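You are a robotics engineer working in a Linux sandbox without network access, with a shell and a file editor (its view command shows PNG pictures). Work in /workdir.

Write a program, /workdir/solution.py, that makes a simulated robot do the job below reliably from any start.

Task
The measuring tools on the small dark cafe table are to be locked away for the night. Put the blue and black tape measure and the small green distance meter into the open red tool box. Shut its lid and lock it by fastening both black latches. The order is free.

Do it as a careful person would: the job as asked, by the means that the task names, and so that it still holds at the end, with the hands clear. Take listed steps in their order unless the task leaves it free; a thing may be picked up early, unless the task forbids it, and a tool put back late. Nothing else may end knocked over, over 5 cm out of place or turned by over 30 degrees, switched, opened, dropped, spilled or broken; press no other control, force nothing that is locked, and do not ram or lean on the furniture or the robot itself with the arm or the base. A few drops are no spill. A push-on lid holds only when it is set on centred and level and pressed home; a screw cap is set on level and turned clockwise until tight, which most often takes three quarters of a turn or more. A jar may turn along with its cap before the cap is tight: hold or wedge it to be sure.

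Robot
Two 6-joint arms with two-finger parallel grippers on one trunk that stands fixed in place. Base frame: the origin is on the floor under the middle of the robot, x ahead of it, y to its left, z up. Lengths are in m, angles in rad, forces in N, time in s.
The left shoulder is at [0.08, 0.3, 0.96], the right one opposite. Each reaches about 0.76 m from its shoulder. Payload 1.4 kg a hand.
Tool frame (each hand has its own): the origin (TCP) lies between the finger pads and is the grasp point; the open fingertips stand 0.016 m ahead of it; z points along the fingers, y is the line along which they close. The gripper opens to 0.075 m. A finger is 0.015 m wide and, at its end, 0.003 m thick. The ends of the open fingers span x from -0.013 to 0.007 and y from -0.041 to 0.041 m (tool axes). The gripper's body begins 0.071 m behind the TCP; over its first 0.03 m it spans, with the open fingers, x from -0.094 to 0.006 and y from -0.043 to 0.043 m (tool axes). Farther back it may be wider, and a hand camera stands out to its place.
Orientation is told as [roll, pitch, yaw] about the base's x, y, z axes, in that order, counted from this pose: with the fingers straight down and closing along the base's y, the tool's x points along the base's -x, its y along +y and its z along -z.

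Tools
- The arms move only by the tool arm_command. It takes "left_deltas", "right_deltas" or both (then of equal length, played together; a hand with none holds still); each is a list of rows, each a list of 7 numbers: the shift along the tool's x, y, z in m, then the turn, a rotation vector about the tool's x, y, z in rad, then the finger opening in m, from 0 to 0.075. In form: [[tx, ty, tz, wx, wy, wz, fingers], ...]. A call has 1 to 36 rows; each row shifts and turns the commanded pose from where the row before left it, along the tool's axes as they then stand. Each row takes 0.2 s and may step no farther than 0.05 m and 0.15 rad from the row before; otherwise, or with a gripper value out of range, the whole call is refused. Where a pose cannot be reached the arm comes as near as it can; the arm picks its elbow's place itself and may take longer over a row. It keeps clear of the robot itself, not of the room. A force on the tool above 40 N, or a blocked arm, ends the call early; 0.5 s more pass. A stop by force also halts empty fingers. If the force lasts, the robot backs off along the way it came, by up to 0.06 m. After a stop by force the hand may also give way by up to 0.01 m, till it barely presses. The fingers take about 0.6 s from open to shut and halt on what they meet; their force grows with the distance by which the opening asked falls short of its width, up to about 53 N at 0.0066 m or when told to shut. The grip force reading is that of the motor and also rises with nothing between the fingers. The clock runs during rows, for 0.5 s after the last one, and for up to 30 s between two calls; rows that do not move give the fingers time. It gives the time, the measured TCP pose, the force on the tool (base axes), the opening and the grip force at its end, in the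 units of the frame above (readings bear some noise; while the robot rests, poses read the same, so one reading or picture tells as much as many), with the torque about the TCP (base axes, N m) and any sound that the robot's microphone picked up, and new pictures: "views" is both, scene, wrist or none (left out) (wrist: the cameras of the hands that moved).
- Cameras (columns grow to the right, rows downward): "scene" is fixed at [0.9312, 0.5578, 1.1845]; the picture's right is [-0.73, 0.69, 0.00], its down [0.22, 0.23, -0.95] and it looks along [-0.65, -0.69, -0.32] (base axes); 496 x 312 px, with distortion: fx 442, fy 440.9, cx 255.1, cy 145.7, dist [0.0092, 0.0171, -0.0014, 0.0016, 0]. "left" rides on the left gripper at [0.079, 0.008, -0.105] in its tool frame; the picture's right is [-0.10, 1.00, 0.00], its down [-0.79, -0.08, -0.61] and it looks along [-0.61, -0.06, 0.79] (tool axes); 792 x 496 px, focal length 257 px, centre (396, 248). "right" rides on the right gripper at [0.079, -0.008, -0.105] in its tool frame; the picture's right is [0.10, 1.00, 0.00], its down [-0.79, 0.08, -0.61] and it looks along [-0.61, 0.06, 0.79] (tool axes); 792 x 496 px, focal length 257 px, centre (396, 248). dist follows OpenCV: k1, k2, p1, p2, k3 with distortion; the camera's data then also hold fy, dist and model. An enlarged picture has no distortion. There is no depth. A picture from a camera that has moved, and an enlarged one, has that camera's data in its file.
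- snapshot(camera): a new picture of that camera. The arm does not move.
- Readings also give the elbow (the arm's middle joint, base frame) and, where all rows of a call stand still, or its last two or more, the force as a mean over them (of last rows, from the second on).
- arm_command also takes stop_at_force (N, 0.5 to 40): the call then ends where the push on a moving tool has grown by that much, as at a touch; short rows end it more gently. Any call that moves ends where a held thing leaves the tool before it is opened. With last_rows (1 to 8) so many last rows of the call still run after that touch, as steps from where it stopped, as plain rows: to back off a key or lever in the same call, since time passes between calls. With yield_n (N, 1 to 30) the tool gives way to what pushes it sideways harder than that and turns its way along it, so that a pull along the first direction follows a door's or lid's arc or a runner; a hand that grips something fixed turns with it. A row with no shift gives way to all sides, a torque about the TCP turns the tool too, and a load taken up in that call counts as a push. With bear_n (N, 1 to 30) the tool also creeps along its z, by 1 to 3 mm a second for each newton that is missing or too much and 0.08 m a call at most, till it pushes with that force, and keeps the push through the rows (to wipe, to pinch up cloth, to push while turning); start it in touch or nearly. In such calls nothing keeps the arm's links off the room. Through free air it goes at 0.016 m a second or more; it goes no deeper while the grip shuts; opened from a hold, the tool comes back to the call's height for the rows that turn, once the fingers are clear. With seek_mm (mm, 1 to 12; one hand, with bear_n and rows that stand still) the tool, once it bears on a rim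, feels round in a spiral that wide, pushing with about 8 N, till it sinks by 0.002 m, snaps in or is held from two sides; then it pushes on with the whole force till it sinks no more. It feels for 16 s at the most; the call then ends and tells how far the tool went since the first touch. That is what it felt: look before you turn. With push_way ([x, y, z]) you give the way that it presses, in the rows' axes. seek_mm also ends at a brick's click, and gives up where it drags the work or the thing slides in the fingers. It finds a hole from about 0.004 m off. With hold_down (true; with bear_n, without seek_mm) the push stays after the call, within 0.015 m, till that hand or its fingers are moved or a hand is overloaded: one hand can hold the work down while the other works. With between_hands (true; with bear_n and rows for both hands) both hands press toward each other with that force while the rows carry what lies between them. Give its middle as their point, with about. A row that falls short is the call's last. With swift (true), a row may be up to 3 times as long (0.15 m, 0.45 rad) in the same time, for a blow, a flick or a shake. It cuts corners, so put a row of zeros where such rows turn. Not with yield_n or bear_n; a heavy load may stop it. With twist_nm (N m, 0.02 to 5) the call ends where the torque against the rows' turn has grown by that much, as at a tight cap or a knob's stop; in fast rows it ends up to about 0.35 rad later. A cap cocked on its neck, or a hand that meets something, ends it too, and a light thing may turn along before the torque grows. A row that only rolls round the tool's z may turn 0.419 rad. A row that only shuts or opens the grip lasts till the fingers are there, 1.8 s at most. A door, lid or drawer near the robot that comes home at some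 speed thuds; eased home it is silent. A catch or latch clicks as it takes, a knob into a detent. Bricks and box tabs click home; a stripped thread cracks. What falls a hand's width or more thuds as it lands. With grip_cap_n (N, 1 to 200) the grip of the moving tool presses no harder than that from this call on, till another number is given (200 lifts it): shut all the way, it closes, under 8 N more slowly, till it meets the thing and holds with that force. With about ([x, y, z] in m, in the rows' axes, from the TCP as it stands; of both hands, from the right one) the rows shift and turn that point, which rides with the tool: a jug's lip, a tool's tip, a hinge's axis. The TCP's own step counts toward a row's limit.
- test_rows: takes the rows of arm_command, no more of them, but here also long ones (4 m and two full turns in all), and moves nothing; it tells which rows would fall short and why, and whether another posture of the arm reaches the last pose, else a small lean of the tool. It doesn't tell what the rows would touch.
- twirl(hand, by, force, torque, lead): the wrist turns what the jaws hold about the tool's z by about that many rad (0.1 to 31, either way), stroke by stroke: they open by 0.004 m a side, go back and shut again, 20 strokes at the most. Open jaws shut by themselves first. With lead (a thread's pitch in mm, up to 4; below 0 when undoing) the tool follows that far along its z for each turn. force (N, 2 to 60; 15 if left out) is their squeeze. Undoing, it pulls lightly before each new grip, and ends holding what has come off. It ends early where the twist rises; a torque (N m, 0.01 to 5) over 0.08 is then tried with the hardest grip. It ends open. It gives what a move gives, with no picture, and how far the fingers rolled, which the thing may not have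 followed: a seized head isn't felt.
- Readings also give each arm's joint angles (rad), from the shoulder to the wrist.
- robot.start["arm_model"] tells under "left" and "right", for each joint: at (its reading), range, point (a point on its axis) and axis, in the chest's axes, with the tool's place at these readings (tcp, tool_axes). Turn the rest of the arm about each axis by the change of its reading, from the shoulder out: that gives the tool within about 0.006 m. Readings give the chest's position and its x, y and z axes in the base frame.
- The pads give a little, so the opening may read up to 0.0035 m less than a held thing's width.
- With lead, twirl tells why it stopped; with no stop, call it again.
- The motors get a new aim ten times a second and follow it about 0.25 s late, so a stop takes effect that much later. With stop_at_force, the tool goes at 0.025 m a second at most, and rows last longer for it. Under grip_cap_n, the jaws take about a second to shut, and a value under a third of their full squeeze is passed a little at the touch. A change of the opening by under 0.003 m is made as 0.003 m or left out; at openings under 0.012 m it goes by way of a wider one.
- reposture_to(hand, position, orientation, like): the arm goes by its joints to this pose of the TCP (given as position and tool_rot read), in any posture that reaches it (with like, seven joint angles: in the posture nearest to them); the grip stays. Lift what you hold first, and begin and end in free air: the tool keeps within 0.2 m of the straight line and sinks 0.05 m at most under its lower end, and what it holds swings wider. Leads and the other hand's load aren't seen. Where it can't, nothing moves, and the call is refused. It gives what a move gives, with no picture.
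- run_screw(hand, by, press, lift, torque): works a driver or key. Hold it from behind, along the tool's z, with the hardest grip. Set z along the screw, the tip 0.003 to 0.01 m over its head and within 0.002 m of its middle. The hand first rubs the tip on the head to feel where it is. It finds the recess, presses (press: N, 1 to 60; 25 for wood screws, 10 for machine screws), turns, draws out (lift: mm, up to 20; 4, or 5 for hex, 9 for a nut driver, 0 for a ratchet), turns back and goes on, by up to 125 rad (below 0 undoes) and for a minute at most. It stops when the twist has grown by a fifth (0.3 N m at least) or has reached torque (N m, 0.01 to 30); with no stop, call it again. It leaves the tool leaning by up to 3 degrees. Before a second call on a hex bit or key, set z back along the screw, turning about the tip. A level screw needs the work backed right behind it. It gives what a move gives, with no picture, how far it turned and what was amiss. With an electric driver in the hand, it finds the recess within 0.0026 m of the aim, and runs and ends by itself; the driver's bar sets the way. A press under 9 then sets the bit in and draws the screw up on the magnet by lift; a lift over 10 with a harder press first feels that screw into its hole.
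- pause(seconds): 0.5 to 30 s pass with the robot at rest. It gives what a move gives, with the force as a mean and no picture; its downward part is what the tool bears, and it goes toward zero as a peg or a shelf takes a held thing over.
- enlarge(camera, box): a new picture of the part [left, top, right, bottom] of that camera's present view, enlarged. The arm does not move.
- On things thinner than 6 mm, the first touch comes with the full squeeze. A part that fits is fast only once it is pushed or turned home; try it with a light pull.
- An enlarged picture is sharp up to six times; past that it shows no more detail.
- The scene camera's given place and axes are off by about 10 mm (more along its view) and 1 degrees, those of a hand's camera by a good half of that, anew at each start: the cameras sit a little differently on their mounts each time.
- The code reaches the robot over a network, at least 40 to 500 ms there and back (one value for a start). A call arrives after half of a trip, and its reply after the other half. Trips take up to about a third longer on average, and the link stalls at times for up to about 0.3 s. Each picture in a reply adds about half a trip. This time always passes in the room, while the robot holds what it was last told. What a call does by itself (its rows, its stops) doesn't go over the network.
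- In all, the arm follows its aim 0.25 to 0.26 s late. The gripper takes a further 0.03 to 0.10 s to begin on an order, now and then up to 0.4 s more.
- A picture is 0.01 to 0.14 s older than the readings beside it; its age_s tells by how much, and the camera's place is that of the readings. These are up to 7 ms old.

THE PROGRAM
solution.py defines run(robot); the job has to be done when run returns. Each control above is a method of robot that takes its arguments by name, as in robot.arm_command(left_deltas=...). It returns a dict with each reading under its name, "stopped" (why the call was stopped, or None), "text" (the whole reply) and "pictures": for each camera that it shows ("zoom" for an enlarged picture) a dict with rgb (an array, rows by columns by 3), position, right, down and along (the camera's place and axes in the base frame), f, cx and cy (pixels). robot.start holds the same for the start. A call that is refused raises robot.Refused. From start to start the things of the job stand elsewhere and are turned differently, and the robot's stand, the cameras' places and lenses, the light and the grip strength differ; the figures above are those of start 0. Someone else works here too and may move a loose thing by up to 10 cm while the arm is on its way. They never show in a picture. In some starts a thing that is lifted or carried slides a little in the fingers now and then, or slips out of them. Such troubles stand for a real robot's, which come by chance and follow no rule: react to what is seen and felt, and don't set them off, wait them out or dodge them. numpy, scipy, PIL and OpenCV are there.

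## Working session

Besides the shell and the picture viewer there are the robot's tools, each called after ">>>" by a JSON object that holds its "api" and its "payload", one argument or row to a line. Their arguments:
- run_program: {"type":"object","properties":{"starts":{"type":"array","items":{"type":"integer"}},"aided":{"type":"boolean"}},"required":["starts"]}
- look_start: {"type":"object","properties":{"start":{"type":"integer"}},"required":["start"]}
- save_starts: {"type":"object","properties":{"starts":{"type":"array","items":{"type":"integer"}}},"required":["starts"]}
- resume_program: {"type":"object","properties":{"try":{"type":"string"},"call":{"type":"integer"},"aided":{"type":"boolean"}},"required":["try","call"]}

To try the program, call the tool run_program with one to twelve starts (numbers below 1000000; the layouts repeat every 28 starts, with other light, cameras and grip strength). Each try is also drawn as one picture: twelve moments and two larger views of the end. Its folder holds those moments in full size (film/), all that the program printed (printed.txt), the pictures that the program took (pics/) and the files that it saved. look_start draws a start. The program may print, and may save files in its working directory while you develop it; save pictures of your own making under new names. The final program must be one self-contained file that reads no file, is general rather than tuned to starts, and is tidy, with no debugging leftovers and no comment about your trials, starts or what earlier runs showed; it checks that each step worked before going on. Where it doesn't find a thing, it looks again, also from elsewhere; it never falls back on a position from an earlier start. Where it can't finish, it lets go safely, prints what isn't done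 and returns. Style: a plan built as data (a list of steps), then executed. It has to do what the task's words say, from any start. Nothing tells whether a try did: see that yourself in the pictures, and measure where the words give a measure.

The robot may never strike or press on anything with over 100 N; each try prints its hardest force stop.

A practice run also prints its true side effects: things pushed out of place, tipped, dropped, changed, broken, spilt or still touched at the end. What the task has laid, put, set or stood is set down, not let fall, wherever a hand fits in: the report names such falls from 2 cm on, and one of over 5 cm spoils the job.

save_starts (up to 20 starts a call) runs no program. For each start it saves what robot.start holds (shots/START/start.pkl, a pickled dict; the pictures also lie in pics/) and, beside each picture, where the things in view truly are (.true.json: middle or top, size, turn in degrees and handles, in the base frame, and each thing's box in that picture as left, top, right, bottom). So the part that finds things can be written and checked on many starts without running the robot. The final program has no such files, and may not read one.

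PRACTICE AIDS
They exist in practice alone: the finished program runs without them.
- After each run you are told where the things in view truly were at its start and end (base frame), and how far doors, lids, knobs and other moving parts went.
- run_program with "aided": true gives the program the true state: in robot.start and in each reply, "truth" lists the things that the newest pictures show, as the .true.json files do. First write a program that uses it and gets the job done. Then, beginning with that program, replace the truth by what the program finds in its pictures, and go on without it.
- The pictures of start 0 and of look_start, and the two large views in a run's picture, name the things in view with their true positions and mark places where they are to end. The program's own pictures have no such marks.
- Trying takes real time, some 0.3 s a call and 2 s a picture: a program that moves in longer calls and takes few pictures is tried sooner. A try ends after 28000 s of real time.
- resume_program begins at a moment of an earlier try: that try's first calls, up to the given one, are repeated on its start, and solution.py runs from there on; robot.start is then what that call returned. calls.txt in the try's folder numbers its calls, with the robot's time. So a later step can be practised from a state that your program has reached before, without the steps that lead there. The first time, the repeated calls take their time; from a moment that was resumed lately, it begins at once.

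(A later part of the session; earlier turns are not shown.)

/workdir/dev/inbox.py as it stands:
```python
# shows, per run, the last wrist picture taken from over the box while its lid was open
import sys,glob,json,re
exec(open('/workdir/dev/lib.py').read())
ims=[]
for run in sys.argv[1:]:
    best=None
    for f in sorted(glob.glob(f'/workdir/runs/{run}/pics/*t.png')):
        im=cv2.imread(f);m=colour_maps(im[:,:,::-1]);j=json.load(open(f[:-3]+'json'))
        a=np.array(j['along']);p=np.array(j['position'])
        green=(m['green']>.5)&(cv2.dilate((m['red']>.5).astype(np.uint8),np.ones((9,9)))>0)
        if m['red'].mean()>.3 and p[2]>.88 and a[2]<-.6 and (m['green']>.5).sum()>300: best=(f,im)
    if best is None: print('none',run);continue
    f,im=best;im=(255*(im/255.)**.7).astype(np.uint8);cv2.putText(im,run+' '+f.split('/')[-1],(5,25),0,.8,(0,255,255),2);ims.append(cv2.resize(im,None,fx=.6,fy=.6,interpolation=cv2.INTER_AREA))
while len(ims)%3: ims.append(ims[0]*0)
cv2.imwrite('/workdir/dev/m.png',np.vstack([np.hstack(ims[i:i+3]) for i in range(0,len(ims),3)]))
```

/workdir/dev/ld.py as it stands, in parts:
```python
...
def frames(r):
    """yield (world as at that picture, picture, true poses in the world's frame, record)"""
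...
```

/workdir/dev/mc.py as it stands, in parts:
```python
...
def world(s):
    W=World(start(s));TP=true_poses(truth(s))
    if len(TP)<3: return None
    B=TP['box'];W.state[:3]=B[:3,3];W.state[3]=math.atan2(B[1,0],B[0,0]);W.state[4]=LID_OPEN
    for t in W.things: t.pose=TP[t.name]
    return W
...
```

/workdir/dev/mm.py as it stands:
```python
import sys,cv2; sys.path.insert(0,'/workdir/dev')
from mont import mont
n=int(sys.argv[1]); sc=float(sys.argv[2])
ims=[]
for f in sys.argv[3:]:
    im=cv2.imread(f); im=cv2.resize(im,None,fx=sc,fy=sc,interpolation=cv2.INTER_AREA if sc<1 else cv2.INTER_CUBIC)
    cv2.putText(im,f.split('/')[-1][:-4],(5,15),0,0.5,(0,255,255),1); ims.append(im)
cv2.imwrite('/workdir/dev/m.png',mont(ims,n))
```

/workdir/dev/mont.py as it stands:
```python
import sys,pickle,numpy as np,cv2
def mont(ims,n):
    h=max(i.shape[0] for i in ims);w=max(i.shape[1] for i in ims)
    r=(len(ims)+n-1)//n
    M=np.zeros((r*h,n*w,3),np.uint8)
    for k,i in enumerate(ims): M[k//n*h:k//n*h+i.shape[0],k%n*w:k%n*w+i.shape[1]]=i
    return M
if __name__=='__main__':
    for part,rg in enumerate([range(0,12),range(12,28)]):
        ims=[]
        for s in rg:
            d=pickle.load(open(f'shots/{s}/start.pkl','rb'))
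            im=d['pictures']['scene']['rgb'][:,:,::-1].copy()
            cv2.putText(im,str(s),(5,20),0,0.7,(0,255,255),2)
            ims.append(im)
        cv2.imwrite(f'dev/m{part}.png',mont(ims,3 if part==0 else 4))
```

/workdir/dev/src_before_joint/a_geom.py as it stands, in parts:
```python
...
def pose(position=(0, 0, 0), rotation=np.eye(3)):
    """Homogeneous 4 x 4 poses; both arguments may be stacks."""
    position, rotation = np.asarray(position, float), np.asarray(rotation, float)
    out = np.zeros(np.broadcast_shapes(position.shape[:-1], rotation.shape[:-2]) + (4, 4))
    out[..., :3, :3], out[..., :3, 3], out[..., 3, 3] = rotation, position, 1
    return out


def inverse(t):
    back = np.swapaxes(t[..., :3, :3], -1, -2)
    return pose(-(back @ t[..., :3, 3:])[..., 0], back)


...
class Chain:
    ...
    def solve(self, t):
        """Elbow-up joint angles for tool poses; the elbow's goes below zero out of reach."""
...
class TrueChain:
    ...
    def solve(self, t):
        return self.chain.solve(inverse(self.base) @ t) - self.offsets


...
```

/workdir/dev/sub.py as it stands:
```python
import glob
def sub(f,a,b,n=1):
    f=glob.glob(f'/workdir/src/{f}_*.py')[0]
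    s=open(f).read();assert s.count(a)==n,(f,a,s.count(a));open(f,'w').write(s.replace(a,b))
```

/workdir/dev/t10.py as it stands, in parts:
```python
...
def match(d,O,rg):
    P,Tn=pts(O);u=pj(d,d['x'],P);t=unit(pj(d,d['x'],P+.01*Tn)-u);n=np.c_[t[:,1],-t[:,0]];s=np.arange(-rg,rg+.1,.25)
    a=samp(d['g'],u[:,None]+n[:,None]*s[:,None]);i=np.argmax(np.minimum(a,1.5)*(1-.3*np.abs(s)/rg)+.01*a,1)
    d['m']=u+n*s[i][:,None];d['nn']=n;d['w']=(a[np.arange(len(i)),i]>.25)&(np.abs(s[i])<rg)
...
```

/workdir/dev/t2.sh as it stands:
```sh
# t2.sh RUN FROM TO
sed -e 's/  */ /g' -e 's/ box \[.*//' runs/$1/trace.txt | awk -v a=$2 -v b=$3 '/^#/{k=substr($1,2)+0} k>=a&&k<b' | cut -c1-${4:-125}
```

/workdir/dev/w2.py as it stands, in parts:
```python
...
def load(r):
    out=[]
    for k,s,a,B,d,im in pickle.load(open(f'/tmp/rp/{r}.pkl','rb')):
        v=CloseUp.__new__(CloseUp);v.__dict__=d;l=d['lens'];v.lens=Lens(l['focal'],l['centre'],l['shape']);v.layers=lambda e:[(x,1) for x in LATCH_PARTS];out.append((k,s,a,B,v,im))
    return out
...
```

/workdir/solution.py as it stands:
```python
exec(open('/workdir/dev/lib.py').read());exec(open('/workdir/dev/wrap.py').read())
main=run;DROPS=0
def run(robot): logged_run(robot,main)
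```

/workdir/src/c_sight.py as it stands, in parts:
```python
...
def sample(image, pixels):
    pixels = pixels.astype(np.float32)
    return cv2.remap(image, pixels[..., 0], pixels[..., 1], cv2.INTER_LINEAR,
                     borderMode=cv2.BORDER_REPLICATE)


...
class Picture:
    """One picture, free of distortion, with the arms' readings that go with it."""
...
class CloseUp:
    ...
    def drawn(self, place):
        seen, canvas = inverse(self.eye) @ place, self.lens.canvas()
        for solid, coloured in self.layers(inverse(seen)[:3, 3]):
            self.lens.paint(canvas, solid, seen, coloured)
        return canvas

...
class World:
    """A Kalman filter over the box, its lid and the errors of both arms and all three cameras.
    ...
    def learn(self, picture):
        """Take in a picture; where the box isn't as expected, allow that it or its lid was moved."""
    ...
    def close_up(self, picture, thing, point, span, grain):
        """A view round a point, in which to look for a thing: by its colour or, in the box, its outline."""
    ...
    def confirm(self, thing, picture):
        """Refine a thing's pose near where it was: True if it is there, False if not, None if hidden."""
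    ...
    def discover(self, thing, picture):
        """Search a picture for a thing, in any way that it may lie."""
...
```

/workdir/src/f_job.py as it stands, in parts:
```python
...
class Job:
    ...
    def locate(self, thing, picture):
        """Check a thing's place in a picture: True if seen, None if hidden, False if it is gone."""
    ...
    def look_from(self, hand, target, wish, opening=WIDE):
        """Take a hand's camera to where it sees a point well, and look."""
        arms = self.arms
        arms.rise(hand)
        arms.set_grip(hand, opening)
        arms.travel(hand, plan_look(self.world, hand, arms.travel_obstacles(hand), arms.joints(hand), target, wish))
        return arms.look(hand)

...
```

```bash
cd /workdir && cp dev/final_v3.py solution.py && python3 dev/sm.py 041; sh dev/t2.sh 041_start3012 1 34 130 | grep -v '^#[0-9]* t' | grep -v 'confirm d'
```

```text
041_start3012 calls 113 cpu 35 rss 267 lllrrr tr0.31r tr0.34l sh1.15 tr0.80l pa0.55 | latch -3.3/0.1 -2.0/0.0 2.4/0.0 26.0/22.8 3.1/0.1 1.9/0.1 | maxe 15.0
     #13 confirm t right True [ 0.6 606.65] at [339. 44. 33.] up2 err [2. 1. 0.] -7
#5 look left True [115. 0.97 3.64]
 confirm t left None [ 0.93 4253.16] at [341. 46. 33.] up2 err [-2. 1. 0.] 1
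#7 look left True [148. 0.95 2.35]
 confirm t left True [ 0.78 514.69] at [338. 47. 33.] up2 err [-0. -1. 0.] -0
#9 look left True [151. 1. 3.64]
 confirm t left True [ 0.88 1208.64] at [338. 45. 33.] up2 err [ 1. -0. 0.] 1
 plan_transfer 0.31 tape measure right 0.08 pitch 0.15 None
#13 look right True [99. 0.83 1.6 ]
 confirm t right True [ 0.6 606.65] at [339. 44. 33.] up2 err [2. 1. 0.] -7
#15 look right True [115. 0.93 1.05]
 confirm t right None [ 0.93 3891.71] at [339. 44. 34.] up2 err [1. 1. 1.] -7
#17 look right True [53. 0.81 1.3 ]
 confirm t right None [ 0.35 243.86] at [339. 44. 34.] up2 err [1. 1. 1.] -7
 plan_transfer 0.34 tape measure left 0.12 pitch 0.15 None
#21 look left True [190. 0.95 3.54]
 confirm t left True [ 0.88 1328.39] at [336. 47. 34.] up2 err [ 1. -3. 1.] 3
#24 look left False 0
 confirm t left True [ 0.79 511.19] at [341. 46. 34.] up2 err [-2. 1. 1.] 1
 confirm t left True [ 0.8 516.59] at [341. 47. 34.] up2 err [-2. 1. 1.] 0
#26 look left False 0
 confirm t left True [ 0.79 522.72] at [341. 46. 34.] up2 err [-1. 2. 1.] 1
#28 look left False 0
 confirm t left True [ 0.79 534.51] at [340. 46. 34.] up2 err [-1. 1. 1.] 0
#30 look left False 0
 confirm t left True [ 0.79 555.47] at [340. 46. 34.] up2 err [-1. 1. 1.] -0
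 plan_sharing 1.15 [ 0.69 1.3 0.61 1. 1.83 -1.78]
```

```bash
cd /workdir && cat > dev/q13.py <<'EOF'
exec(open('/workdir/dev/lib.py').read())
L=pickle.load(open('/workdir/runs/041_start3012/log.pkl','rb'));FR=pickle.load(open('/workdir/runs/041_start3012/frames.pkl','rb'))
F=[f for f in FR if f['k']==17][0];ims=[]
for n in('024','031','039','044'):
    W=World(L[0][2]);W.state,W.spread=F['state'].copy(),F['spread'].copy();W.portraits={h:[0]*3 for h in HANDS}
    for t,p in zip(W.things,F['poses']): t.pose=p
    f=f'/workdir/runs/040_start3012/pics/{n}_right';d=json.load(open(f+'.json'));d['rgb']=cv2.imread(f+'.png')[:,:,::-1]
    p=Picture('right',d,None,{h:WIDE for h in HANDS});p.joints={'left':AT_REST,'right':W.chains['right'].solve(p.told@inverse(W.mounts['right']))}
    W.learn(p);print(n,p.fitted,np.array(p.note));t=W.things[0];P=t.pose
    v=W.close_up(p,t,P[:3,3],.13,.0007)
    p.note=0;r=W.confirm(t,p);print('  confirm',r,np.array(p.note),(t.pose-P)[:3,3]*1000)
    p.note=0;r=W.discover(t,p);print('  discover',r,np.array(p.note),(t.pose-P)[:3,3]*1000,t.pose[2,:3], 'dist',np.linalg.norm(p.eye[:3,3]-P[:3,3]))
    a=sample(p.rgb,v.pixels)[:,:,::-1];b=np.dstack([v.drawn(P)*120,v.colour*255,v.drawn(P)*120+~v.shown*60]).astype(np.uint8)
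    ims.append(cv2.resize(np.vstack([a,b]),None,fx=1.5,fy=1.5))
    print('  rgb on disc',np.median(a[(v.drawn(P)>0)&v.shown],0)[::-1])
cv2.imwrite('/workdir/dev/m.png',np.hstack(ims))
EOF
export OMP_NUM_THREADS=1 OPENBLAS_NUM_THREADS=1; python3 dev/q13.py
```

```text
024 True [94.    0.96  0.16]
  confirm False [  0.68 720.22] [0. 0. 0.]
  discover False [0. 0.] [0. 0. 0.] [0. 0. 1.] dist 0.2616865918836029
  rgb on disc [30. 32. 47.]
031 True [98.    0.87  2.84]
  confirm False [  0.68 737.77] [0. 0. 0.]
  discover False [  0.77 227.12] [0. 0. 0.] [0. 0. 1.] dist 0.2655335814028301
  rgb on disc [28. 30. 43.]
039 True [100.     0.9    0.24]
  confirm False [  0.68 713.09] [0. 0. 0.]
  discover False [  0.79 105.13] [0. 0. 0.] [0. 0. 1.] dist 0.2680142848306574
  rgb on disc [34. 36. 51.]
044 True [93.    0.99  0.46]
  confirm True [  0.73 672.84] [-2.73 -0.18  0.  ]
  discover False [0. 0.] [-2.73 -0.18  0.  ] [0. 0. 1.] dist 0.2449666906503668
  rgb on disc [30.5 32.  46.5]
```

View /workdir/dev/m.png

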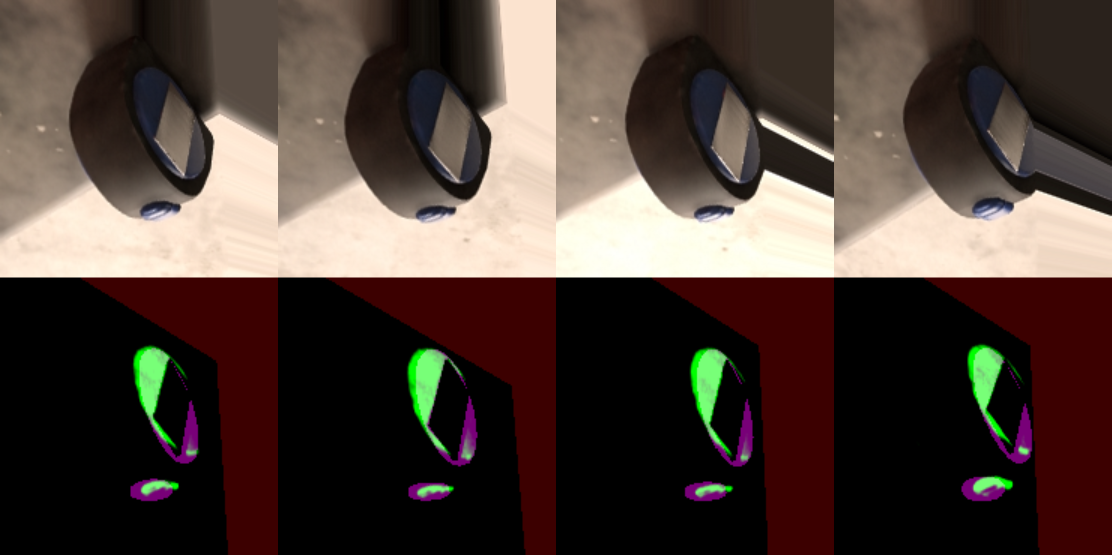

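```bash
cd /workdir/dev && python3 - <<'EOF'
from sub import sub
sub('c','''        if overlap < (0.7 if area > 2 * least_area else 0.5) or area < least_area / 3:''','''        if overlap < np.interp(area / least_area, (2, 4), (0.5, 0.7)) or area < least_area / 3:''')
sub('c','''        thing.pose, thing.plainly_seen = place, area > 2 * least_area
''','''        thing.pose, thing.plainly_seen = place, area > 2 * least_area and overlap > 0.7
''')
sub('f','''        self.seen_packed, self.fastened, self.bearing = set(), set(), None
''','''        self.seen_packed, self.fastened, self.bearing = set(), set(), None
        self.poor_views = {thing: [] for thing in self.world.things}
''')
sub('f','''        tried = []

        def wish(q, eyes):''','''        tried = self.poor_views[thing]

        def wish(q, eyes):''')
sub('f','''        while thing.pose is not None and len(tried) < 3:
            picture = self.look_from(hand, thing.pose[:3, 3], wish)
            if self.locate(thing, picture) and thing.plainly_seen:
                return
            tried.append(picture.eye[:3, 3])
''','''        for _ in range(3):
            picture = self.look_from(hand, thing.pose[:3, 3], wish)
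            if self.locate(thing, picture) and thing.plainly_seen:
                return
            tried.append(picture.eye[:3, 3])
            if thing.pose is None:
                return
''')
EOF
cd /workdir; export OMP_NUM_THREADS=1 OPENBLAS_NUM_THREADS=1; python3 dev/q13.py | grep -v rgb; grep -n "costs < 4" -B4 -A4 src/d_plan.py | head -5
python3 - <<'EOF'
# how often earlier traces had a middling match, and how far off the thing truly was then
import glob,re,numpy as np
rows=[]
for f in glob.glob('/workdir/runs/0[2-4]*/trace.txt'):
    for l in open(f):
        m=re.match(r'\s+confirm (\w) (\w+) (\w+) \[\s*([\d.]+)\s+([\d.]+)\s*\] at .*err \[(.*?)\] (-?\d+)',l)
        if m:
            o,a=float(m[4]),float(m[5]);la=330 if m[1]=='t' else 1200
            if m[3]=='False' and a>2*la and o>np.interp(a/la,(2,4),(.5,.7)) and o<.7: print(f.split('/')[3],re.sub(' +',' ',l.strip()))
EOF
```

```text
024 True [94.    0.96  0.16]
  confirm True [  0.68 720.22] [-1.89 -0.46  0.  ]
  discover False [0. 0.] [-1.89 -0.46  0.  ] [0. 0. 1.] dist 0.2616865918836029
031 True [98.    0.87  2.84]
  confirm True [  0.68 737.77] [-0.1  0.1  0. ]
  discover False [  0.77 227.12] [-0.1  0.1  0. ] [0. 0. 1.] dist 0.2655335814028301
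039 True [100.     0.9    0.24]
  confirm True [  0.68 713.09] [-1.36  0.19  0.  ]
  discover False [  0.79 105.13] [-1.36  0.19  0.  ] [0. 0. 1.] dist 0.2680142848306574
044 True [93.    0.99  0.46]
  confirm True [  0.73 672.84] [-2.73 -0.18  0.  ]
  discover False [0. 0.] [-2.73 -0.18  0.  ] [0. 0. 1.] dist 0.2449666906503668
164-        eyes = arm.forward(q) @ world.mounts[hand]
165-        costs = (off_view(eyes, [target], 0.3)[:, 0] + np.minimum(off_view(eyes, corners, 0.1), 1).mean(1)
166-                 + 2 * np.clip(1 - sight_gap(blinds, eyes[:, :3, 3], target) / 0.015, 0, 2)
167-                 + 0.5 * np.linalg.norm((q - now) * JOINT_REACH, axis=1) + wish(q, eyes[:, :3, 3]))
168:        hopeful = costs < 4
026_start163 confirm d right False [ 0.66 4067.68] at [216. -81. 15.] up2 err [60. 11. 1.] 1
```

```bash
cd /workdir/dev && python3 - <<'EOF'
from sub import sub
sub('c','np.interp(area / least_area, (2, 4), (0.5, 0.7))','np.interp(area / least_area, (2, 3), (0.5, 0.7))')
EOF
cd /workdir; export OMP_NUM_THREADS=1 OPENBLAS_NUM_THREADS=1; python3 dev/q13.py | grep confirm; python3 dev/build.py /workdir/solution.py && cp solution.py dev/final_v4.py; grep -n '#' solution.py | grep -v -- '----'; grep -nE 'open\(|pickle|truth|sleep|imwrite|\.note' solution.py
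```

```text
  confirm True [  0.68 720.22] [-1.89 -0.46  0.  ]
  confirm True [  0.68 737.77] [-0.1  0.1  0. ]
  confirm True [  0.68 713.09] [-1.36  0.19  0.  ]
  confirm True [  0.73 672.84] [-2.73 -0.18  0.  ]
2138 lines
once: ['run', 'numpy']
attrs never read: set()
unused in paint_balls {'canvas'}
unused in wish {'q'}
unused in wish {'q'}
no docstring: ['cost']
380:# The box's frame lies in the middle of its foot; x points out of its front, z up.
630:# A finger's outline as its hand's camera sees it: x, thickness and z in the tool frame.
677:# The part of the table, in the box's frame, on which the things are looked for.
```

>>> {"api": "run_program", "payload": {
  "starts": [4021,4022,4023,4024,4025,4026,4027,4028,4029,4030]
}}

```text
start 4021: the program ran to its end; ended at 237 s after 115 calls; force stops 0; side effects: none; picture: runs/042_start4021/film.png
truly, at the start (base frame, m): tape measure middle [0.35, 0.07, 0.768], turned -108.0 degrees; laser distance meter middle [0.355, 0.204, 0.749], turned 125.0 degrees; red tool box lid middle [0.615, -0.162, 1.009], turned to 78.0 degrees (shut 0.0, open 100.0); red tool box first latch middle [0.477, 0.077, 0.863], turned to 80.0 degrees (shut 0.0, open 80.0); red tool box second latch middle [0.375, -0.024, 0.863], turned to 80.0 degrees (shut 0.0, open 80.0); measure key middle [0.367, 0.212, 0.768], slid to -0.0 (shut 0.0, open 0.004); work glove middle [0.614, 0.3, 0.764]; red tool box middle [0.53, -0.078, 0.81], turned -135.0 degrees; work glove middle [0.692, 0.379, 0.764]; open screw box middle [0.715, 0.164, 0.809], turned 135.0 degrees; chipboard offcut middle [0.732, 0.279, 0.743], turned 137.0 degrees; masking tape roll middle [0.806, -0.396, 0.888], turned 135.0 degrees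; masking tape roll middle [0.806, -0.396, 0.924], turned 135.0 degrees; open screw box middle [0.82, 0.242, 0.804], turned -130.0 degrees; black flask middle [0.507, -0.709, 1.015], turned 135.0 degrees; crumpled cloth middle [0.723, -0.595, 0.902], turned 165.0 degrees
truly, at the end (base frame, m): tape measure middle [0.554, -0.013, 0.774], turned -137.0 degrees; red tool box lid middle [0.53, -0.077, 0.911], turned to -0.0 degrees (shut 0.0, open 100.0); red tool box first latch middle [0.49, 0.064, 0.885], turned to 0.0 degrees (shut 0.0, open 80.0); red tool box second latch middle [0.389, -0.038, 0.885], turned to 0.0 degrees (shut 0.0, open 80.0); black flask middle [0.507, -0.709, 1.015], turned 135.0 degrees
truly, parts that move: red tool box lid turns from 0 (shut) to 100 (open) degrees: 78 at the start, -0 to 78 on the way, -0 at the end; red tool box first latch turns from 0 (shut) to 80 (open) degrees: 80 at the start, -0 to 80 on the way, 0 at the end; red tool box second latch turns from 0 (shut) to 80 (open) degrees: 80 at the start, -0 to 80 on the way, 0 at the end; measure key slides from 0 (shut) to 4 (open) mm: -0 at the start, -0 to -0 on the way, -0 at the end
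Both tools are in the box, its lid is shut and both latches are fastened.

start 4022: the program ran to its end; ended at 266 s after 133 calls; force stops 0; side effects: none; picture: runs/042_start4022/film.png
truly, at the start (base frame, m): tape measure middle [0.398, -0.028, 0.768], turned -23.0 degrees; laser distance meter middle [0.414, 0.168, 0.749], turned 144.0 degrees; red tool box lid middle [0.65, -0.198, 1.009], turned to 78.0 degrees (shut 0.0, open 100.0); red tool box first latch middle [0.512, 0.042, 0.863], turned to 80.0 degrees (shut 0.0, open 80.0); red tool box second latch middle [0.411, -0.06, 0.863], turned to 80.0 degrees (shut 0.0, open 80.0); measure key middle [0.422, 0.18, 0.768], slid to -0.0 (shut 0.0, open 0.004); red tool box middle [0.566, -0.113, 0.81], turned -135.0 degrees; work glove middle [0.65, 0.265, 0.764]; work glove middle [0.728, 0.344, 0.764]; chipboard offcut middle [0.767, 0.244, 0.743], turned 137.0 degrees; open screw box middle [0.751, 0.128, 0.809], turned 135.0 degrees
truly, at the end (base frame, m): tape measure middle [0.625, -0.103, 0.774], turned -44.0 degrees; red tool box lid middle [0.565, -0.113, 0.911], turned to -0.0 degrees (shut 0.0, open 100.0); red tool box first latch middle [0.526, 0.029, 0.885], turned to 0.0 degrees (shut 0.0, open 80.0); red tool box second latch middle [0.424, -0.073, 0.885], turned to 0.0 degrees (shut 0.0, open 80.0)
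truly, parts that move: red tool box lid turns from 0 (shut) to 100 (open) degrees: 78 at the start, -0 to 78 on the way, -0 at the end; red tool box first latch turns from 0 (shut) to 80 (open) degrees: 80 at the start, 0 to 80 on the way, 0 at the end; red tool box second latch turns from 0 (shut) to 80 (open) degrees: 80 at the start, -0 to 80 on the way, 0 at the end; measure key slides from 0 (shut) to 4 (open) mm: -0 at the start, -0 to -0 on the way, -0 at the end
Both tools are in the box, its lid is shut and both latches are fastened.

start 4023: the program ran to its end; ended at 252 s after 115 calls; force stops 0; side effects: none; picture: runs/042_start4023/film.png
truly, at the start (base frame, m): tape measure middle [0.326, 0.18, 0.768], turned -125.0 degrees; laser distance meter middle [0.425, 0.151, 0.749], turned 107.0 degrees; red tool box lid middle [0.65, -0.127, 1.009], turned to 78.0 degrees (shut 0.0, open 100.0); red tool box first latch middle [0.512, 0.113, 0.863], turned to 80.0 degrees (shut 0.0, open 80.0); red tool box second latch middle [0.411, 0.011, 0.863], turned to 80.0 degrees (shut 0.0, open 80.0); measure key middle [0.439, 0.155, 0.768], slid to -0.0 (shut 0.0, open 0.004); work glove middle [0.65, 0.335, 0.764]; red tool box middle [0.566, -0.042, 0.81], turned -135.0 degrees; work glove middle [0.728, 0.415, 0.764]; open screw box middle [0.751, 0.199, 0.809], turned 135.0 degrees; chipboard offcut middle [0.767, 0.315, 0.743], turned 137.0 degrees; black flask middle [0.542, -0.674, 1.015], turned 135.0 degrees; masking tape roll middle [0.841, -0.361, 0.888], turned 135.0 degrees; crumpled cloth middle [0.759, -0.559, 0.902], turned 165.0 degrees; masking tape roll middle [0.841, -0.361, 0.924], turned 135.0 degrees
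truly, at the end (base frame, m): tape measure middle [0.584, 0.021, 0.774], turned 40.0 degrees; red tool box lid middle [0.565, -0.042, 0.911], turned to -0.0 degrees (shut 0.0, open 100.0); red tool box first latch middle [0.526, 0.099, 0.885], turned to 0.0 degrees (shut 0.0, open 80.0); red tool box second latch middle [0.424, -0.002, 0.885], turned to 0.1 degrees (shut 0.0, open 80.0); black flask middle [0.542, -0.674, 1.015], turned 135.0 degrees
truly, parts that move: red tool box lid turns from 0 (shut) to 100 (open) degrees: 78 at the start, -0 to 78 on the way, -0 at the end; red tool box first latch turns from 0 (shut) to 80 (open) degrees: 80 at the start, 0 to 80 on the way, 0 at the end; red tool box second latch turns from 0 (shut) to 80 (open) degrees: 80 at the start, 0.1 to 80 on the way, 0.1 at the end; measure key slides from 0 (shut) to 4 (open) mm: -0 at the start, -0 to -0 on the way, -0 at the end
Both tools are in the box, its lid is shut and both latches are fastened.

start 4024: the program ran to its end; ended at 245 s after 121 calls; force stops 0; side effects: none; picture: runs/042_start4024/film.png
truly, at the start (base frame, m): tape measure middle [0.338, 0.062, 0.768], turned 16.0 degrees; laser distance meter middle [0.397, 0.17, 0.749], turned 105.0 degrees; red tool box lid middle [0.615, -0.162, 1.009], turned to 78.0 degrees (shut 0.0, open 100.0); red tool box first latch middle [0.477, 0.077, 0.863], turned to 80.0 degrees (shut 0.0, open 80.0); red tool box second latch middle [0.375, -0.024, 0.863], turned to 80.0 degrees (shut 0.0, open 80.0); measure key middle [0.412, 0.174, 0.768], slid to -0.0 (shut 0.0, open 0.004); work glove middle [0.614, 0.3, 0.764]; red tool box middle [0.53, -0.078, 0.81], turned -135.0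 degrees; work glove middle [0.692, 0.379, 0.764]; open screw box middle [0.715, 0.164, 0.809], turned 135.0 degrees; chipboard offcut middle [0.732, 0.279, 0.743], turned 137.0 degrees; masking tape roll middle [0.806, -0.396, 0.888], turned 135.0 degrees; masking tape roll middle [0.806, -0.396, 0.924], turned 135.0 degrees; open screw box middle [0.82, 0.242, 0.804], turned -130.0 degrees; black flask middle [0.507, -0.709, 1.015], turned 135.0 degrees; crumpled cloth middle [0.723, -0.595, 0.902], turned 165.0 degrees
truly, at the end (base frame, m): tape measure middle [0.552, -0.015, 0.774], turned 41.0 degrees; laser distance meter middle [0.551, -0.093, 0.755], turned -44.0 degrees; red tool box lid middle [0.53, -0.077, 0.911], turned to -0.0 degrees (shut 0.0, open 100.0); red tool box first latch middle [0.49, 0.064, 0.885], turned to 0.0 degrees (shut 0.0, open 80.0); red tool box second latch middle [0.389, -0.038, 0.885], turned to 0.1 degrees (shut 0.0, open 80.0); black flask middle [0.507, -0.709, 1.015], turned 135.0 degrees
truly, parts that move: red tool box lid turns from 0 (shut) to 100 (open) degrees: 78 at the start, -0 to 78 on the way, -0 at the end; red tool box first latch turns from 0 (shut) to 80 (open) degrees: 80 at the start, 0 to 80 on the way, 0 at the end; red tool box second latch turns from 0 (shut) to 80 (open) degrees: 80 at the start, 0.1 to 80 on the way, 0.1 at the end; measure key slides from 0 (shut) to 4 (open) mm: -0 at the start, -0 to -0 on the way, -0 at the end
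fasten the first latch: the latch did not swing up
Both tools are in the box, its lid is shut and both latches are fastened.

start 4025: the program ran to its end; ended at 235 s after 116 calls; force stops 0; side effects: none; picture: runs/042_start4025/film.png
truly, at the start (base frame, m): tape measure middle [0.352, 0.066, 0.768], turned -97.0 degrees; laser distance meter middle [0.323, 0.161, 0.749], turned -51.0 degrees; red tool box lid middle [0.615, -0.162, 1.009], turned to 78.0 degrees (shut 0.0, open 100.0); red tool box first latch middle [0.477, 0.077, 0.863], turned to 80.0 degrees (shut 0.0, open 80.0); red tool box second latch middle [0.375, -0.024, 0.863], turned to 80.0 degrees (shut 0.0, open 80.0); measure key middle [0.311, 0.151, 0.768], slid to -0.0 (shut 0.0, open 0.004); work glove middle [0.614, 0.3, 0.764]; red tool box middle [0.53, -0.078, 0.81], turned -135.0 degrees; work glove middle [0.692, 0.379, 0.764]; open screw box middle [0.715, 0.164, 0.809], turned 135.0 degrees; chipboard offcut middle [0.732, 0.279, 0.743], turned 137.0 degrees; masking tape roll middle [0.806, -0.396, 0.888], turned 135.0 degrees; masking tape roll middle [0.806, -0.396, 0.924], turned 135.0 degrees; open screw box middle [0.82, 0.242, 0.804], turned -130.0 degrees; black flask middle [0.507, -0.709, 1.015], turned 135.0 degrees; crumpled cloth middle [0.723, -0.595, 0.902], turned 165.0 degrees
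truly, at the end (base frame, m): tape measure middle [0.548, -0.028, 0.774], turned 45.0 degrees; laser distance meter middle [0.522, -0.133, 0.755], turned -8.0 degrees; red tool box lid middle [0.53, -0.077, 0.911], turned to -0.0 degrees (shut 0.0, open 100.0); red tool box first latch middle [0.49, 0.064, 0.885], turned to 0.0 degrees (shut 0.0, open 80.0); red tool box second latch middle [0.389, -0.038, 0.885], turned to 0.1 degrees (shut 0.0, open 80.0); black flask middle [0.507, -0.709, 1.015], turned 135.0 degrees
truly, parts that move: red tool box lid turns from 0 (shut) to 100 (open) degrees: 78 at the start, -0 to 78 on the way, -0 at the end; red tool box first latch turns from 0 (shut) to 80 (open) degrees: 80 at the start, 0 to 80 on the way, 0 at the end; red tool box second latch turns from 0 (shut) to 80 (open) degrees: 80 at the start, 0.1 to 80 on the way, 0.1 at the end; measure key slides from 0 (shut) to 4 (open) mm: -0 at the start, -0 to -0 on the way, -0 at the end
Both tools are in the box, its lid is shut and both latches are fastened.

start 4026: the program ran to its end; ended at 278 s after 137 calls; force stops 0; side effects: none; picture: runs/042_start4026/film.png
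truly, at the start (base frame, m): tape measure middle [0.253, 0.061, 0.768], turned -129.0 degrees; laser distance meter middle [0.46, 0.095, 0.749], turned -23.0 degrees; red tool box lid middle [0.65, -0.198, 1.009], turned to 78.0 degrees (shut 0.0, open 100.0); red tool box first latch middle [0.512, 0.042, 0.863], turned to 80.0 degrees (shut 0.0, open 80.0); red tool box second latch middle [0.411, -0.06, 0.863], turned to 80.0 degrees (shut 0.0, open 80.0); measure key middle [0.454, 0.081, 0.768], slid to -0.0 (shut 0.0, open 0.004); red tool box middle [0.566, -0.113, 0.81], turned -135.0 degrees; work glove middle [0.65, 0.265, 0.764]; work glove middle [0.728, 0.344, 0.764]; chipboard offcut middle [0.767, 0.244, 0.743], turned 137.0 degrees; open screw box middle [0.751, 0.128, 0.809], turned 135.0 degrees
truly, at the end (base frame, m): laser distance meter middle [0.604, -0.103, 0.755], turned 45.0 degrees; red tool box lid middle [0.565, -0.113, 0.911], turned to -0.0 degrees (shut 0.0, open 100.0); red tool box first latch middle [0.526, 0.029, 0.885], turned to 0.0 degrees (shut 0.0, open 80.0); red tool box second latch middle [0.424, -0.073, 0.885], turned to 0.1 degrees (shut 0.0, open 80.0)
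truly, parts that move: red tool box lid turns from 0 (shut) to 100 (open) degrees: 78 at the start, -0 to 78 on the way, -0 at the end; red tool box first latch turns from 0 (shut) to 80 (open) degrees: 80 at the start, 0 to 80 on the way, 0 at the end; red tool box second latch turns from 0 (shut) to 80 (open) degrees: 80 at the start, 0.1 to 80 on the way, 0.1 at the end; measure key slides from 0 (shut) to 4 (open) mm: -0 at the start, -0 to -0 on the way, -0 at the end
Both tools are in the box, its lid is shut and both latches are fastened.

start 4027: the program ran to its end; ended at 245 s after 112 calls; force stops 0; side effects: none; picture: runs/042_start4027/film.png
truly, at the start (base frame, m): tape measure middle [0.285, -0.016, 0.768], turned -67.0 degrees; laser distance meter middle [0.4, 0.095, 0.749], turned -98.0 degrees; red tool box lid middle [0.58, -0.198, 1.009], turned to 78.0 degrees (shut 0.0, open 100.0); red tool box first latch middle [0.442, 0.042, 0.863], turned to 80.0 degrees (shut 0.0, open 80.0); red tool box second latch middle [0.34, -0.06, 0.863], turned to 80.0 degrees (shut 0.0, open 80.0); work glove middle [0.579, 0.265, 0.764]; measure key middle [0.385, 0.097, 0.768], slid to -0.0 (shut 0.0, open 0.004); red tool box middle [0.495, -0.113, 0.81], turned -135.0 degrees; work glove middle [0.657, 0.344, 0.764]; chipboard offcut middle [0.697, 0.244, 0.743], turned 137.0 degrees; open screw box middle [0.68, 0.128, 0.809], turned 135.0 degrees; open screw box middle [0.784, 0.207, 0.804], turned -130.0 degrees
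truly, at the end (base frame, m): tape measure middle [0.533, -0.088, 0.774], turned -46.0 degrees; laser distance meter middle [0.492, -0.166, 0.755], turned -135.0 degrees; red tool box lid middle [0.495, -0.115, 0.911], turned to -0.0 degrees (shut 0.0, open 100.0); red tool box first latch middle [0.454, 0.026, 0.885], turned to 0.0 degrees (shut 0.0, open 80.0); red tool box second latch middle [0.353, -0.077, 0.885], turned to 0.0 degrees (shut 0.0, open 80.0); black flask middle [0.472, -0.745, 1.015], turned 135.0 degrees; red tool box middle [0.496, -0.115, 0.81], turned -134.0 degrees
truly, parts that move: red tool box lid turns from 0 (shut) to 100 (open) degrees: 78 at the start, -0 to 78 on the way, -0 at the end; red tool box first latch turns from 0 (shut) to 80 (open) degrees: 80 at the start, -0 to 80 on the way, 0 at the end; red tool box second latch turns from 0 (shut) to 80 (open) degrees: 80 at the start, -0 to 80 on the way, 0 at the end; measure key slides from 0 (shut) to 4 (open) mm: -0 at the start, -0 to -0 on the way, -0 at the end
Both tools are in the box, its lid is shut and both latches are fastened.

start 4028: the program ran to its end; ended at 272 s after 113 calls; force stops 0; side effects: none; picture: runs/042_start4028/film.png
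truly, at the start (base frame, m): tape measure middle [0.262, 0.083, 0.768], turned 70.0 degrees; laser distance meter middle [0.298, 0.215, 0.749], turned -178.0 degrees; red tool box lid middle [0.58, -0.127, 1.009], turned to 78.0 degrees (shut 0.0, open 100.0); red tool box first latch middle [0.442, 0.113, 0.863], turned to 80.0 degrees (shut 0.0, open 80.0); red tool box second latch middle [0.34, 0.011, 0.863], turned to 80.0 degrees (shut 0.0, open 80.0); measure key middle [0.298, 0.23, 0.768], slid to -0.0 (shut 0.0, open 0.004); work glove middle [0.579, 0.335, 0.764]; red tool box middle [0.495, -0.042, 0.81], turned -135.0 degrees; work glove middle [0.657, 0.415, 0.764]; open screw box middle [0.68, 0.199, 0.809], turned 135.0 degrees; chipboard offcut middle [0.697, 0.315, 0.743], turned 137.0 degrees; crumpled cloth middle [0.688, -0.559, 0.902], turned 165.0 degrees; open screw box middle [0.784, 0.277, 0.804], turned -130.0 degrees; black flask middle [0.472, -0.674, 1.015], turned 135.0 degrees
truly, at the end (base frame, m): tape measure middle [0.515, 0.005, 0.774], turned -116.0 degrees; red tool box lid middle [0.495, -0.042, 0.911], turned to -0.0 degrees (shut 0.0, open 100.0); red tool box first latch middle [0.455, 0.099, 0.885], turned to 0.0 degrees (shut 0.0, open 80.0); red tool box second latch middle [0.353, -0.003, 0.885], turned to 0.0 degrees (shut 0.0, open 80.0); black flask middle [0.472, -0.674, 1.015], turned 135.0 degrees; work glove middle [0.579, 0.335, 0.764]
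truly, parts that move: red tool box lid turns from 0 (shut) to 100 (open) degrees: 78 at the start, -0 to 78 on the way, -0 at the end; red tool box first latch turns from 0 (shut) to 80 (open) degrees: 80 at the start, -0 to 80 on the way, 0 at the end; red tool box second latch turns from 0 (shut) to 80 (open) degrees: 80 at the start, -0 to 80 on the way, 0 at the end; measure key slides from 0 (shut) to 4 (open) mm: -0 at the start, -0 to -0 on the way, -0 at the end
Both tools are in the box, its lid is shut and both latches are fastened.

start 4029: the program ran to its end; ended at 268 s after 112 calls; force stops 0; side effects: none; picture: runs/042_start4029/film.png
truly, at the start (base frame, m): tape measure middle [0.32, 0.0, 0.768], turned 3.0 degrees; laser distance meter middle [0.417, 0.092, 0.749], turned -153.0 degrees; red tool box lid middle [0.615, -0.162, 1.009], turned to 78.0 degrees (shut 0.0, open 100.0); red tool box first latch middle [0.477, 0.077, 0.863], turned to 80.0 degrees (shut 0.0, open 80.0); red tool box second latch middle [0.375, -0.024, 0.863], turned to 80.0 degrees (shut 0.0, open 80.0); measure key middle [0.41, 0.105, 0.768], slid to -0.0 (shut 0.0, open 0.004); work glove middle [0.614, 0.3, 0.764]; red tool box middle [0.53, -0.078, 0.81], turned -135.0 degrees; work glove middle [0.692, 0.379, 0.764]; open screw box middle [0.715, 0.164, 0.809], turned 135.0 degrees; chipboard offcut middle [0.732, 0.279, 0.743], turned 137.0 degrees; masking tape roll middle [0.806, -0.396, 0.924], turned 135.0 degrees; open screw box middle [0.82, 0.242, 0.804], turned -130.0 degrees; black flask middle [0.507, -0.709, 1.015], turned 135.0 degrees; crumpled cloth middle [0.723, -0.595, 0.902], turned 165.0 degrees
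truly, at the end (base frame, m): tape measure middle [0.547, -0.033, 0.774], turned 45.0 degrees; laser distance meter middle [0.536, -0.136, 0.755], turned -135.0 degrees; red tool box lid middle [0.53, -0.077, 0.911], turned to -0.0 degrees (shut 0.0, open 100.0); red tool box first latch middle [0.49, 0.064, 0.885], turned to 0.0 degrees (shut 0.0, open 80.0); red tool box second latch middle [0.389, -0.038, 0.885], turned to 0.0 degrees (shut 0.0, open 80.0); black flask middle [0.507, -0.709, 1.015], turned 135.0 degrees
truly, parts that move: red tool box lid turns from 0 (shut) to 100 (open) degrees: 78 at the start, -0 to 78 on the way, -0 at the end; red tool box first latch turns from 0 (shut) to 80 (open) degrees: 80 at the start, -0 to 80 on the way, 0 at the end; red tool box second latch turns from 0 (shut) to 80 (open) degrees: 80 at the start, 0 to 80 on the way, 0 at the end; measure key slides from 0 (shut) to 4 (open) mm: -0 at the start, -0 to -0 on the way, -0 at the end
Both tools are in the box, its lid is shut and both latches are fastened.

start 4030: the program ran to its end; ended at 253 s after 123 calls; force stops 0; side effects: none; picture: runs/042_start4030/film.png
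truly, at the start (base frame, m): tape measure middle [0.337, 0.047, 0.768], turned 28.0 degrees; laser distance meter middle [0.421, 0.155, 0.749], turned 8.0 degrees; red tool box lid middle [0.65, -0.127, 1.009], turned to 78.0 degrees (shut 0.0, open 100.0); red tool box first latch middle [0.512, 0.113, 0.863], turned to 80.0 degrees (shut 0.0, open 80.0); red tool box second latch middle [0.411, 0.011, 0.863], turned to 80.0 degrees (shut 0.0, open 80.0); measure key middle [0.423, 0.14, 0.768], slid to -0.0 (shut 0.0, open 0.004); work glove middle [0.65, 0.335, 0.764]; red tool box middle [0.566, -0.042, 0.81], turned -135.0 degrees; work glove middle [0.728, 0.415, 0.764]; open screw box middle [0.751, 0.199, 0.809], turned 135.0 degrees; chipboard offcut middle [0.767, 0.315, 0.743], turned 137.0 degrees; black flask middle [0.542, -0.674, 1.015], turned 135.0 degrees; crumpled cloth middle [0.759, -0.559, 0.902], turned 165.0 degrees; masking tape roll middle [0.841, -0.361, 0.888], turned 135.0 degrees; masking tape roll middle [0.841, -0.361, 0.924], turned 135.0 degrees
truly, at the end (base frame, m): tape measure middle [0.583, 0.017, 0.774], turned 39.0 degrees; red tool box lid middle [0.565, -0.042, 0.911], turned to -0.0 degrees (shut 0.0, open 100.0); red tool box first latch middle [0.526, 0.099, 0.885], turned to 0.0 degrees (shut 0.0, open 80.0); red tool box second latch middle [0.424, -0.002, 0.885], turned to 0.1 degrees (shut 0.0, open 80.0); black flask middle [0.542, -0.674, 1.015], turned 135.0 degrees
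truly, parts that move: red tool box lid turns from 0 (shut) to 100 (open) degrees: 78 at the start, -0 to 78 on the way, -0 at the end; red tool box first latch turns from 0 (shut) to 80 (open) degrees: 80 at the start, 0 to 80 on the way, 0 at the end; red tool box second latch turns from 0 (shut) to 80 (open) degrees: 80 at the start, 0.1 to 80 on the way, 0.1 at the end; measure key slides from 0 (shut) to 4 (open) mm: -0 at the start, -0 to -0 on the way, -0 at the end
Both tools are in the box, its lid is shut and both latches are fastened.
```

```bash
cd /workdir && cmp solution.py dev/final_v4.py && cmp solution.py runs/042_start4021/solution.py && echo same; for s in 4021 4022 4023 4024 4026 4028 4030; do echo -n "$s: "; ls runs/042_start$s/pics/*.png | xargs -n1 basename | sed 's/.png//;s/_left/l/;s/_right/r/;s/_scene/S/' | tail -n +10 | tr '\n' ' '; echo; done; python3 dev/inbox.py 042_start40{21,22,23,26,28,30}
```

```text
same
4021: 016l 020l 023l 025l 027l 036l 047l 051l 053l 055l 057l 063l 064S 075l 079r 082r 084r 087r 089r 096r 097S 108l 110l 116l 120l 122l 125l 131l 136l 
4022: 017l 019l 021l 024l 029l 030S 037l 041r 044r 047r 049r 052r 054r 056r 063r 074r 078r 082r 084r 086r 088r 096r 106r 110r 116r 117S 128l 130l 137l 140l 143l 145l 152l 155l 
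4023: 017l 020l 023l 025l 027l 033l 044l 045l 046S 050l 053l 055l 057l 060l 067l 068S 079l 083r 086r 088r 091r 097r 098S 109l 111l 117l 120l 123l 125l 132l 135l 
4024: 017l 021l 023l 025l 028l 034l 046l 050l 052l 054l 056l 063l 064S 075l 079r 082r 084r 087r 093r 094S 105l 107l 109S 111l 113l 120l 124l 126l 128l 135l 141l 
4026: 017l 019l 021l 023l 030l 036l 041r 044r 047r 050r 052r 054r 057r 059r 067r 078r 082r 085r 087r 090r 092r 098r 108r 112r 118r 119S 129l 132l 138l 142l 144l 146l 153l 158l 
4028: 017l 019l 021l 024l 030l 041l 048l 052l 054l 056l 059l 064l 075l 080r 083r 085r 088r 094r 095S 105l 107l 114l 117l 120l 122l 129l 133l 
4030: 017l 021l 023l 025l 028l 036l 047l 048l 049S 052l 055l 057l 059l 062l 069l 070S 081l 086r 089r 091r 094r 095S 101r 102S 113l 115l 122l 125l 128l 130l 137l 143l 
```

View /workdir/dev/m.png

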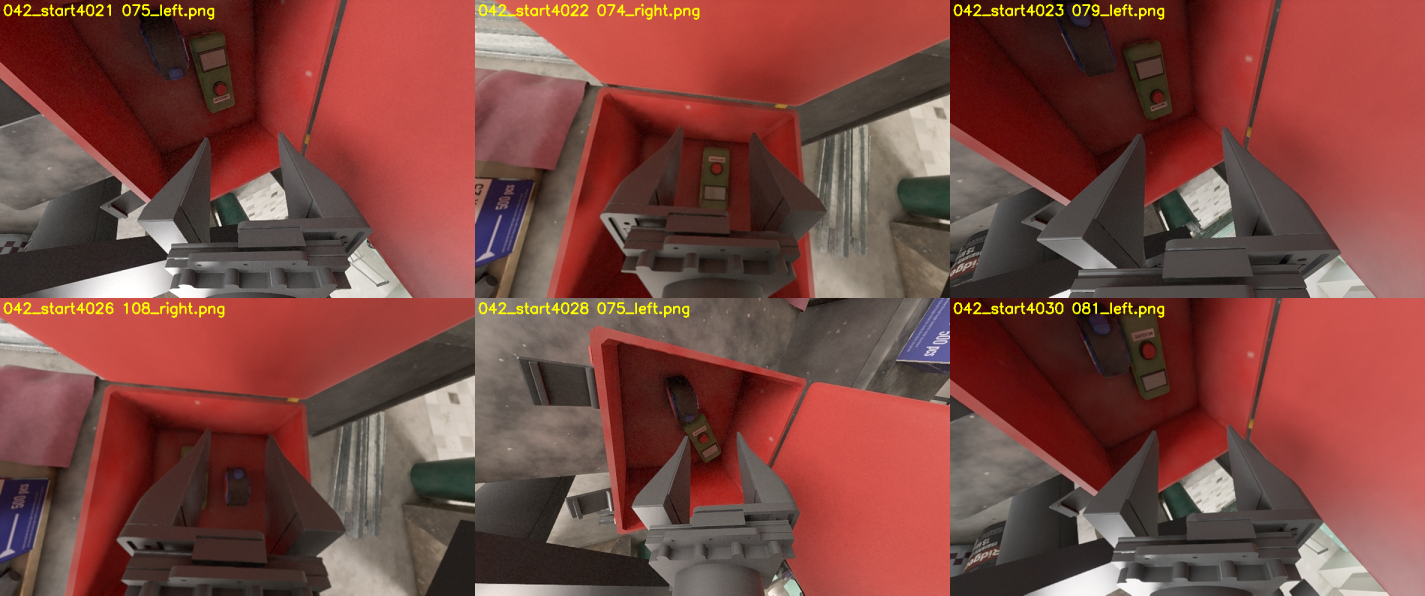

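```bash
cd /workdir && R=runs/042_start4024; python3 dev/mm.py 3 0.6 $R/pics/{105_left,107_left,111_left,113_left,120_left,124_left}.png && python3 - <<'EOF'
import cv2,numpy as np
a=cv2.imread('/workdir/dev/m.png');f=cv2.imread('/workdir/runs/042_start4024/film.png');print(a.shape,f.shape)
f=f[int(f.shape[0]*.55):];f=cv2.resize(f,(a.shape[1],int(f.shape[0]*a.shape[1]/f.shape[1])),interpolation=cv2.INTER_AREA)
cv2.imwrite('/workdir/dev/m.png',np.vstack([a,f]))
EOF
```

```text
(596, 1425, 3) (1000, 1280, 3)
```

View /workdir/dev/m.png

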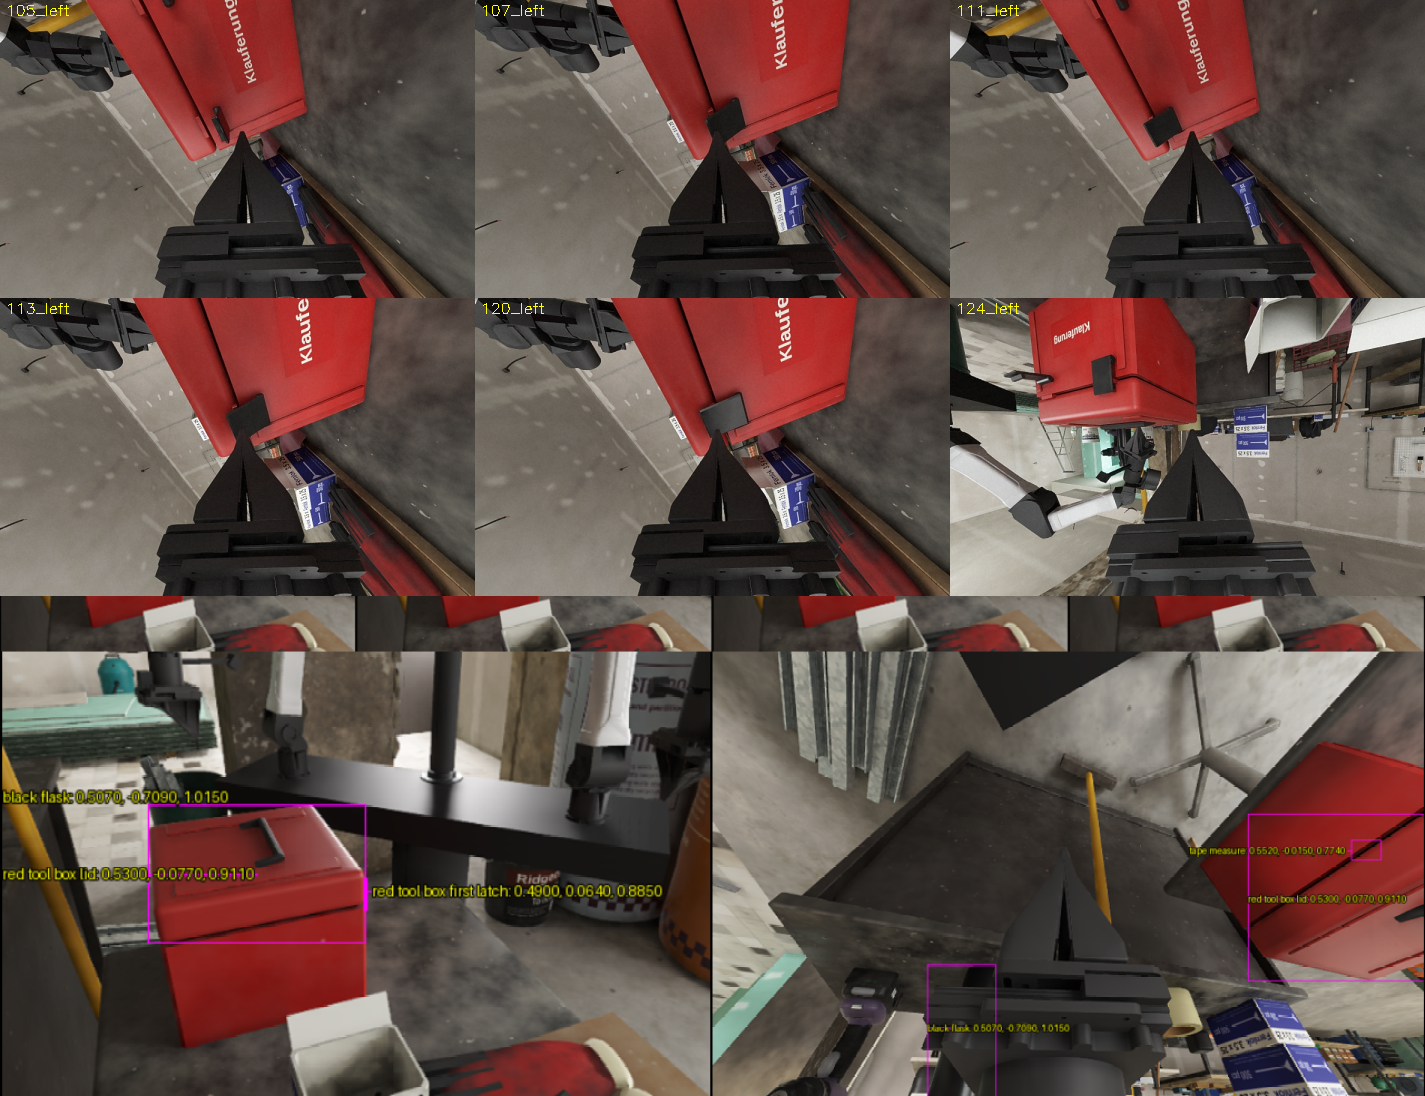

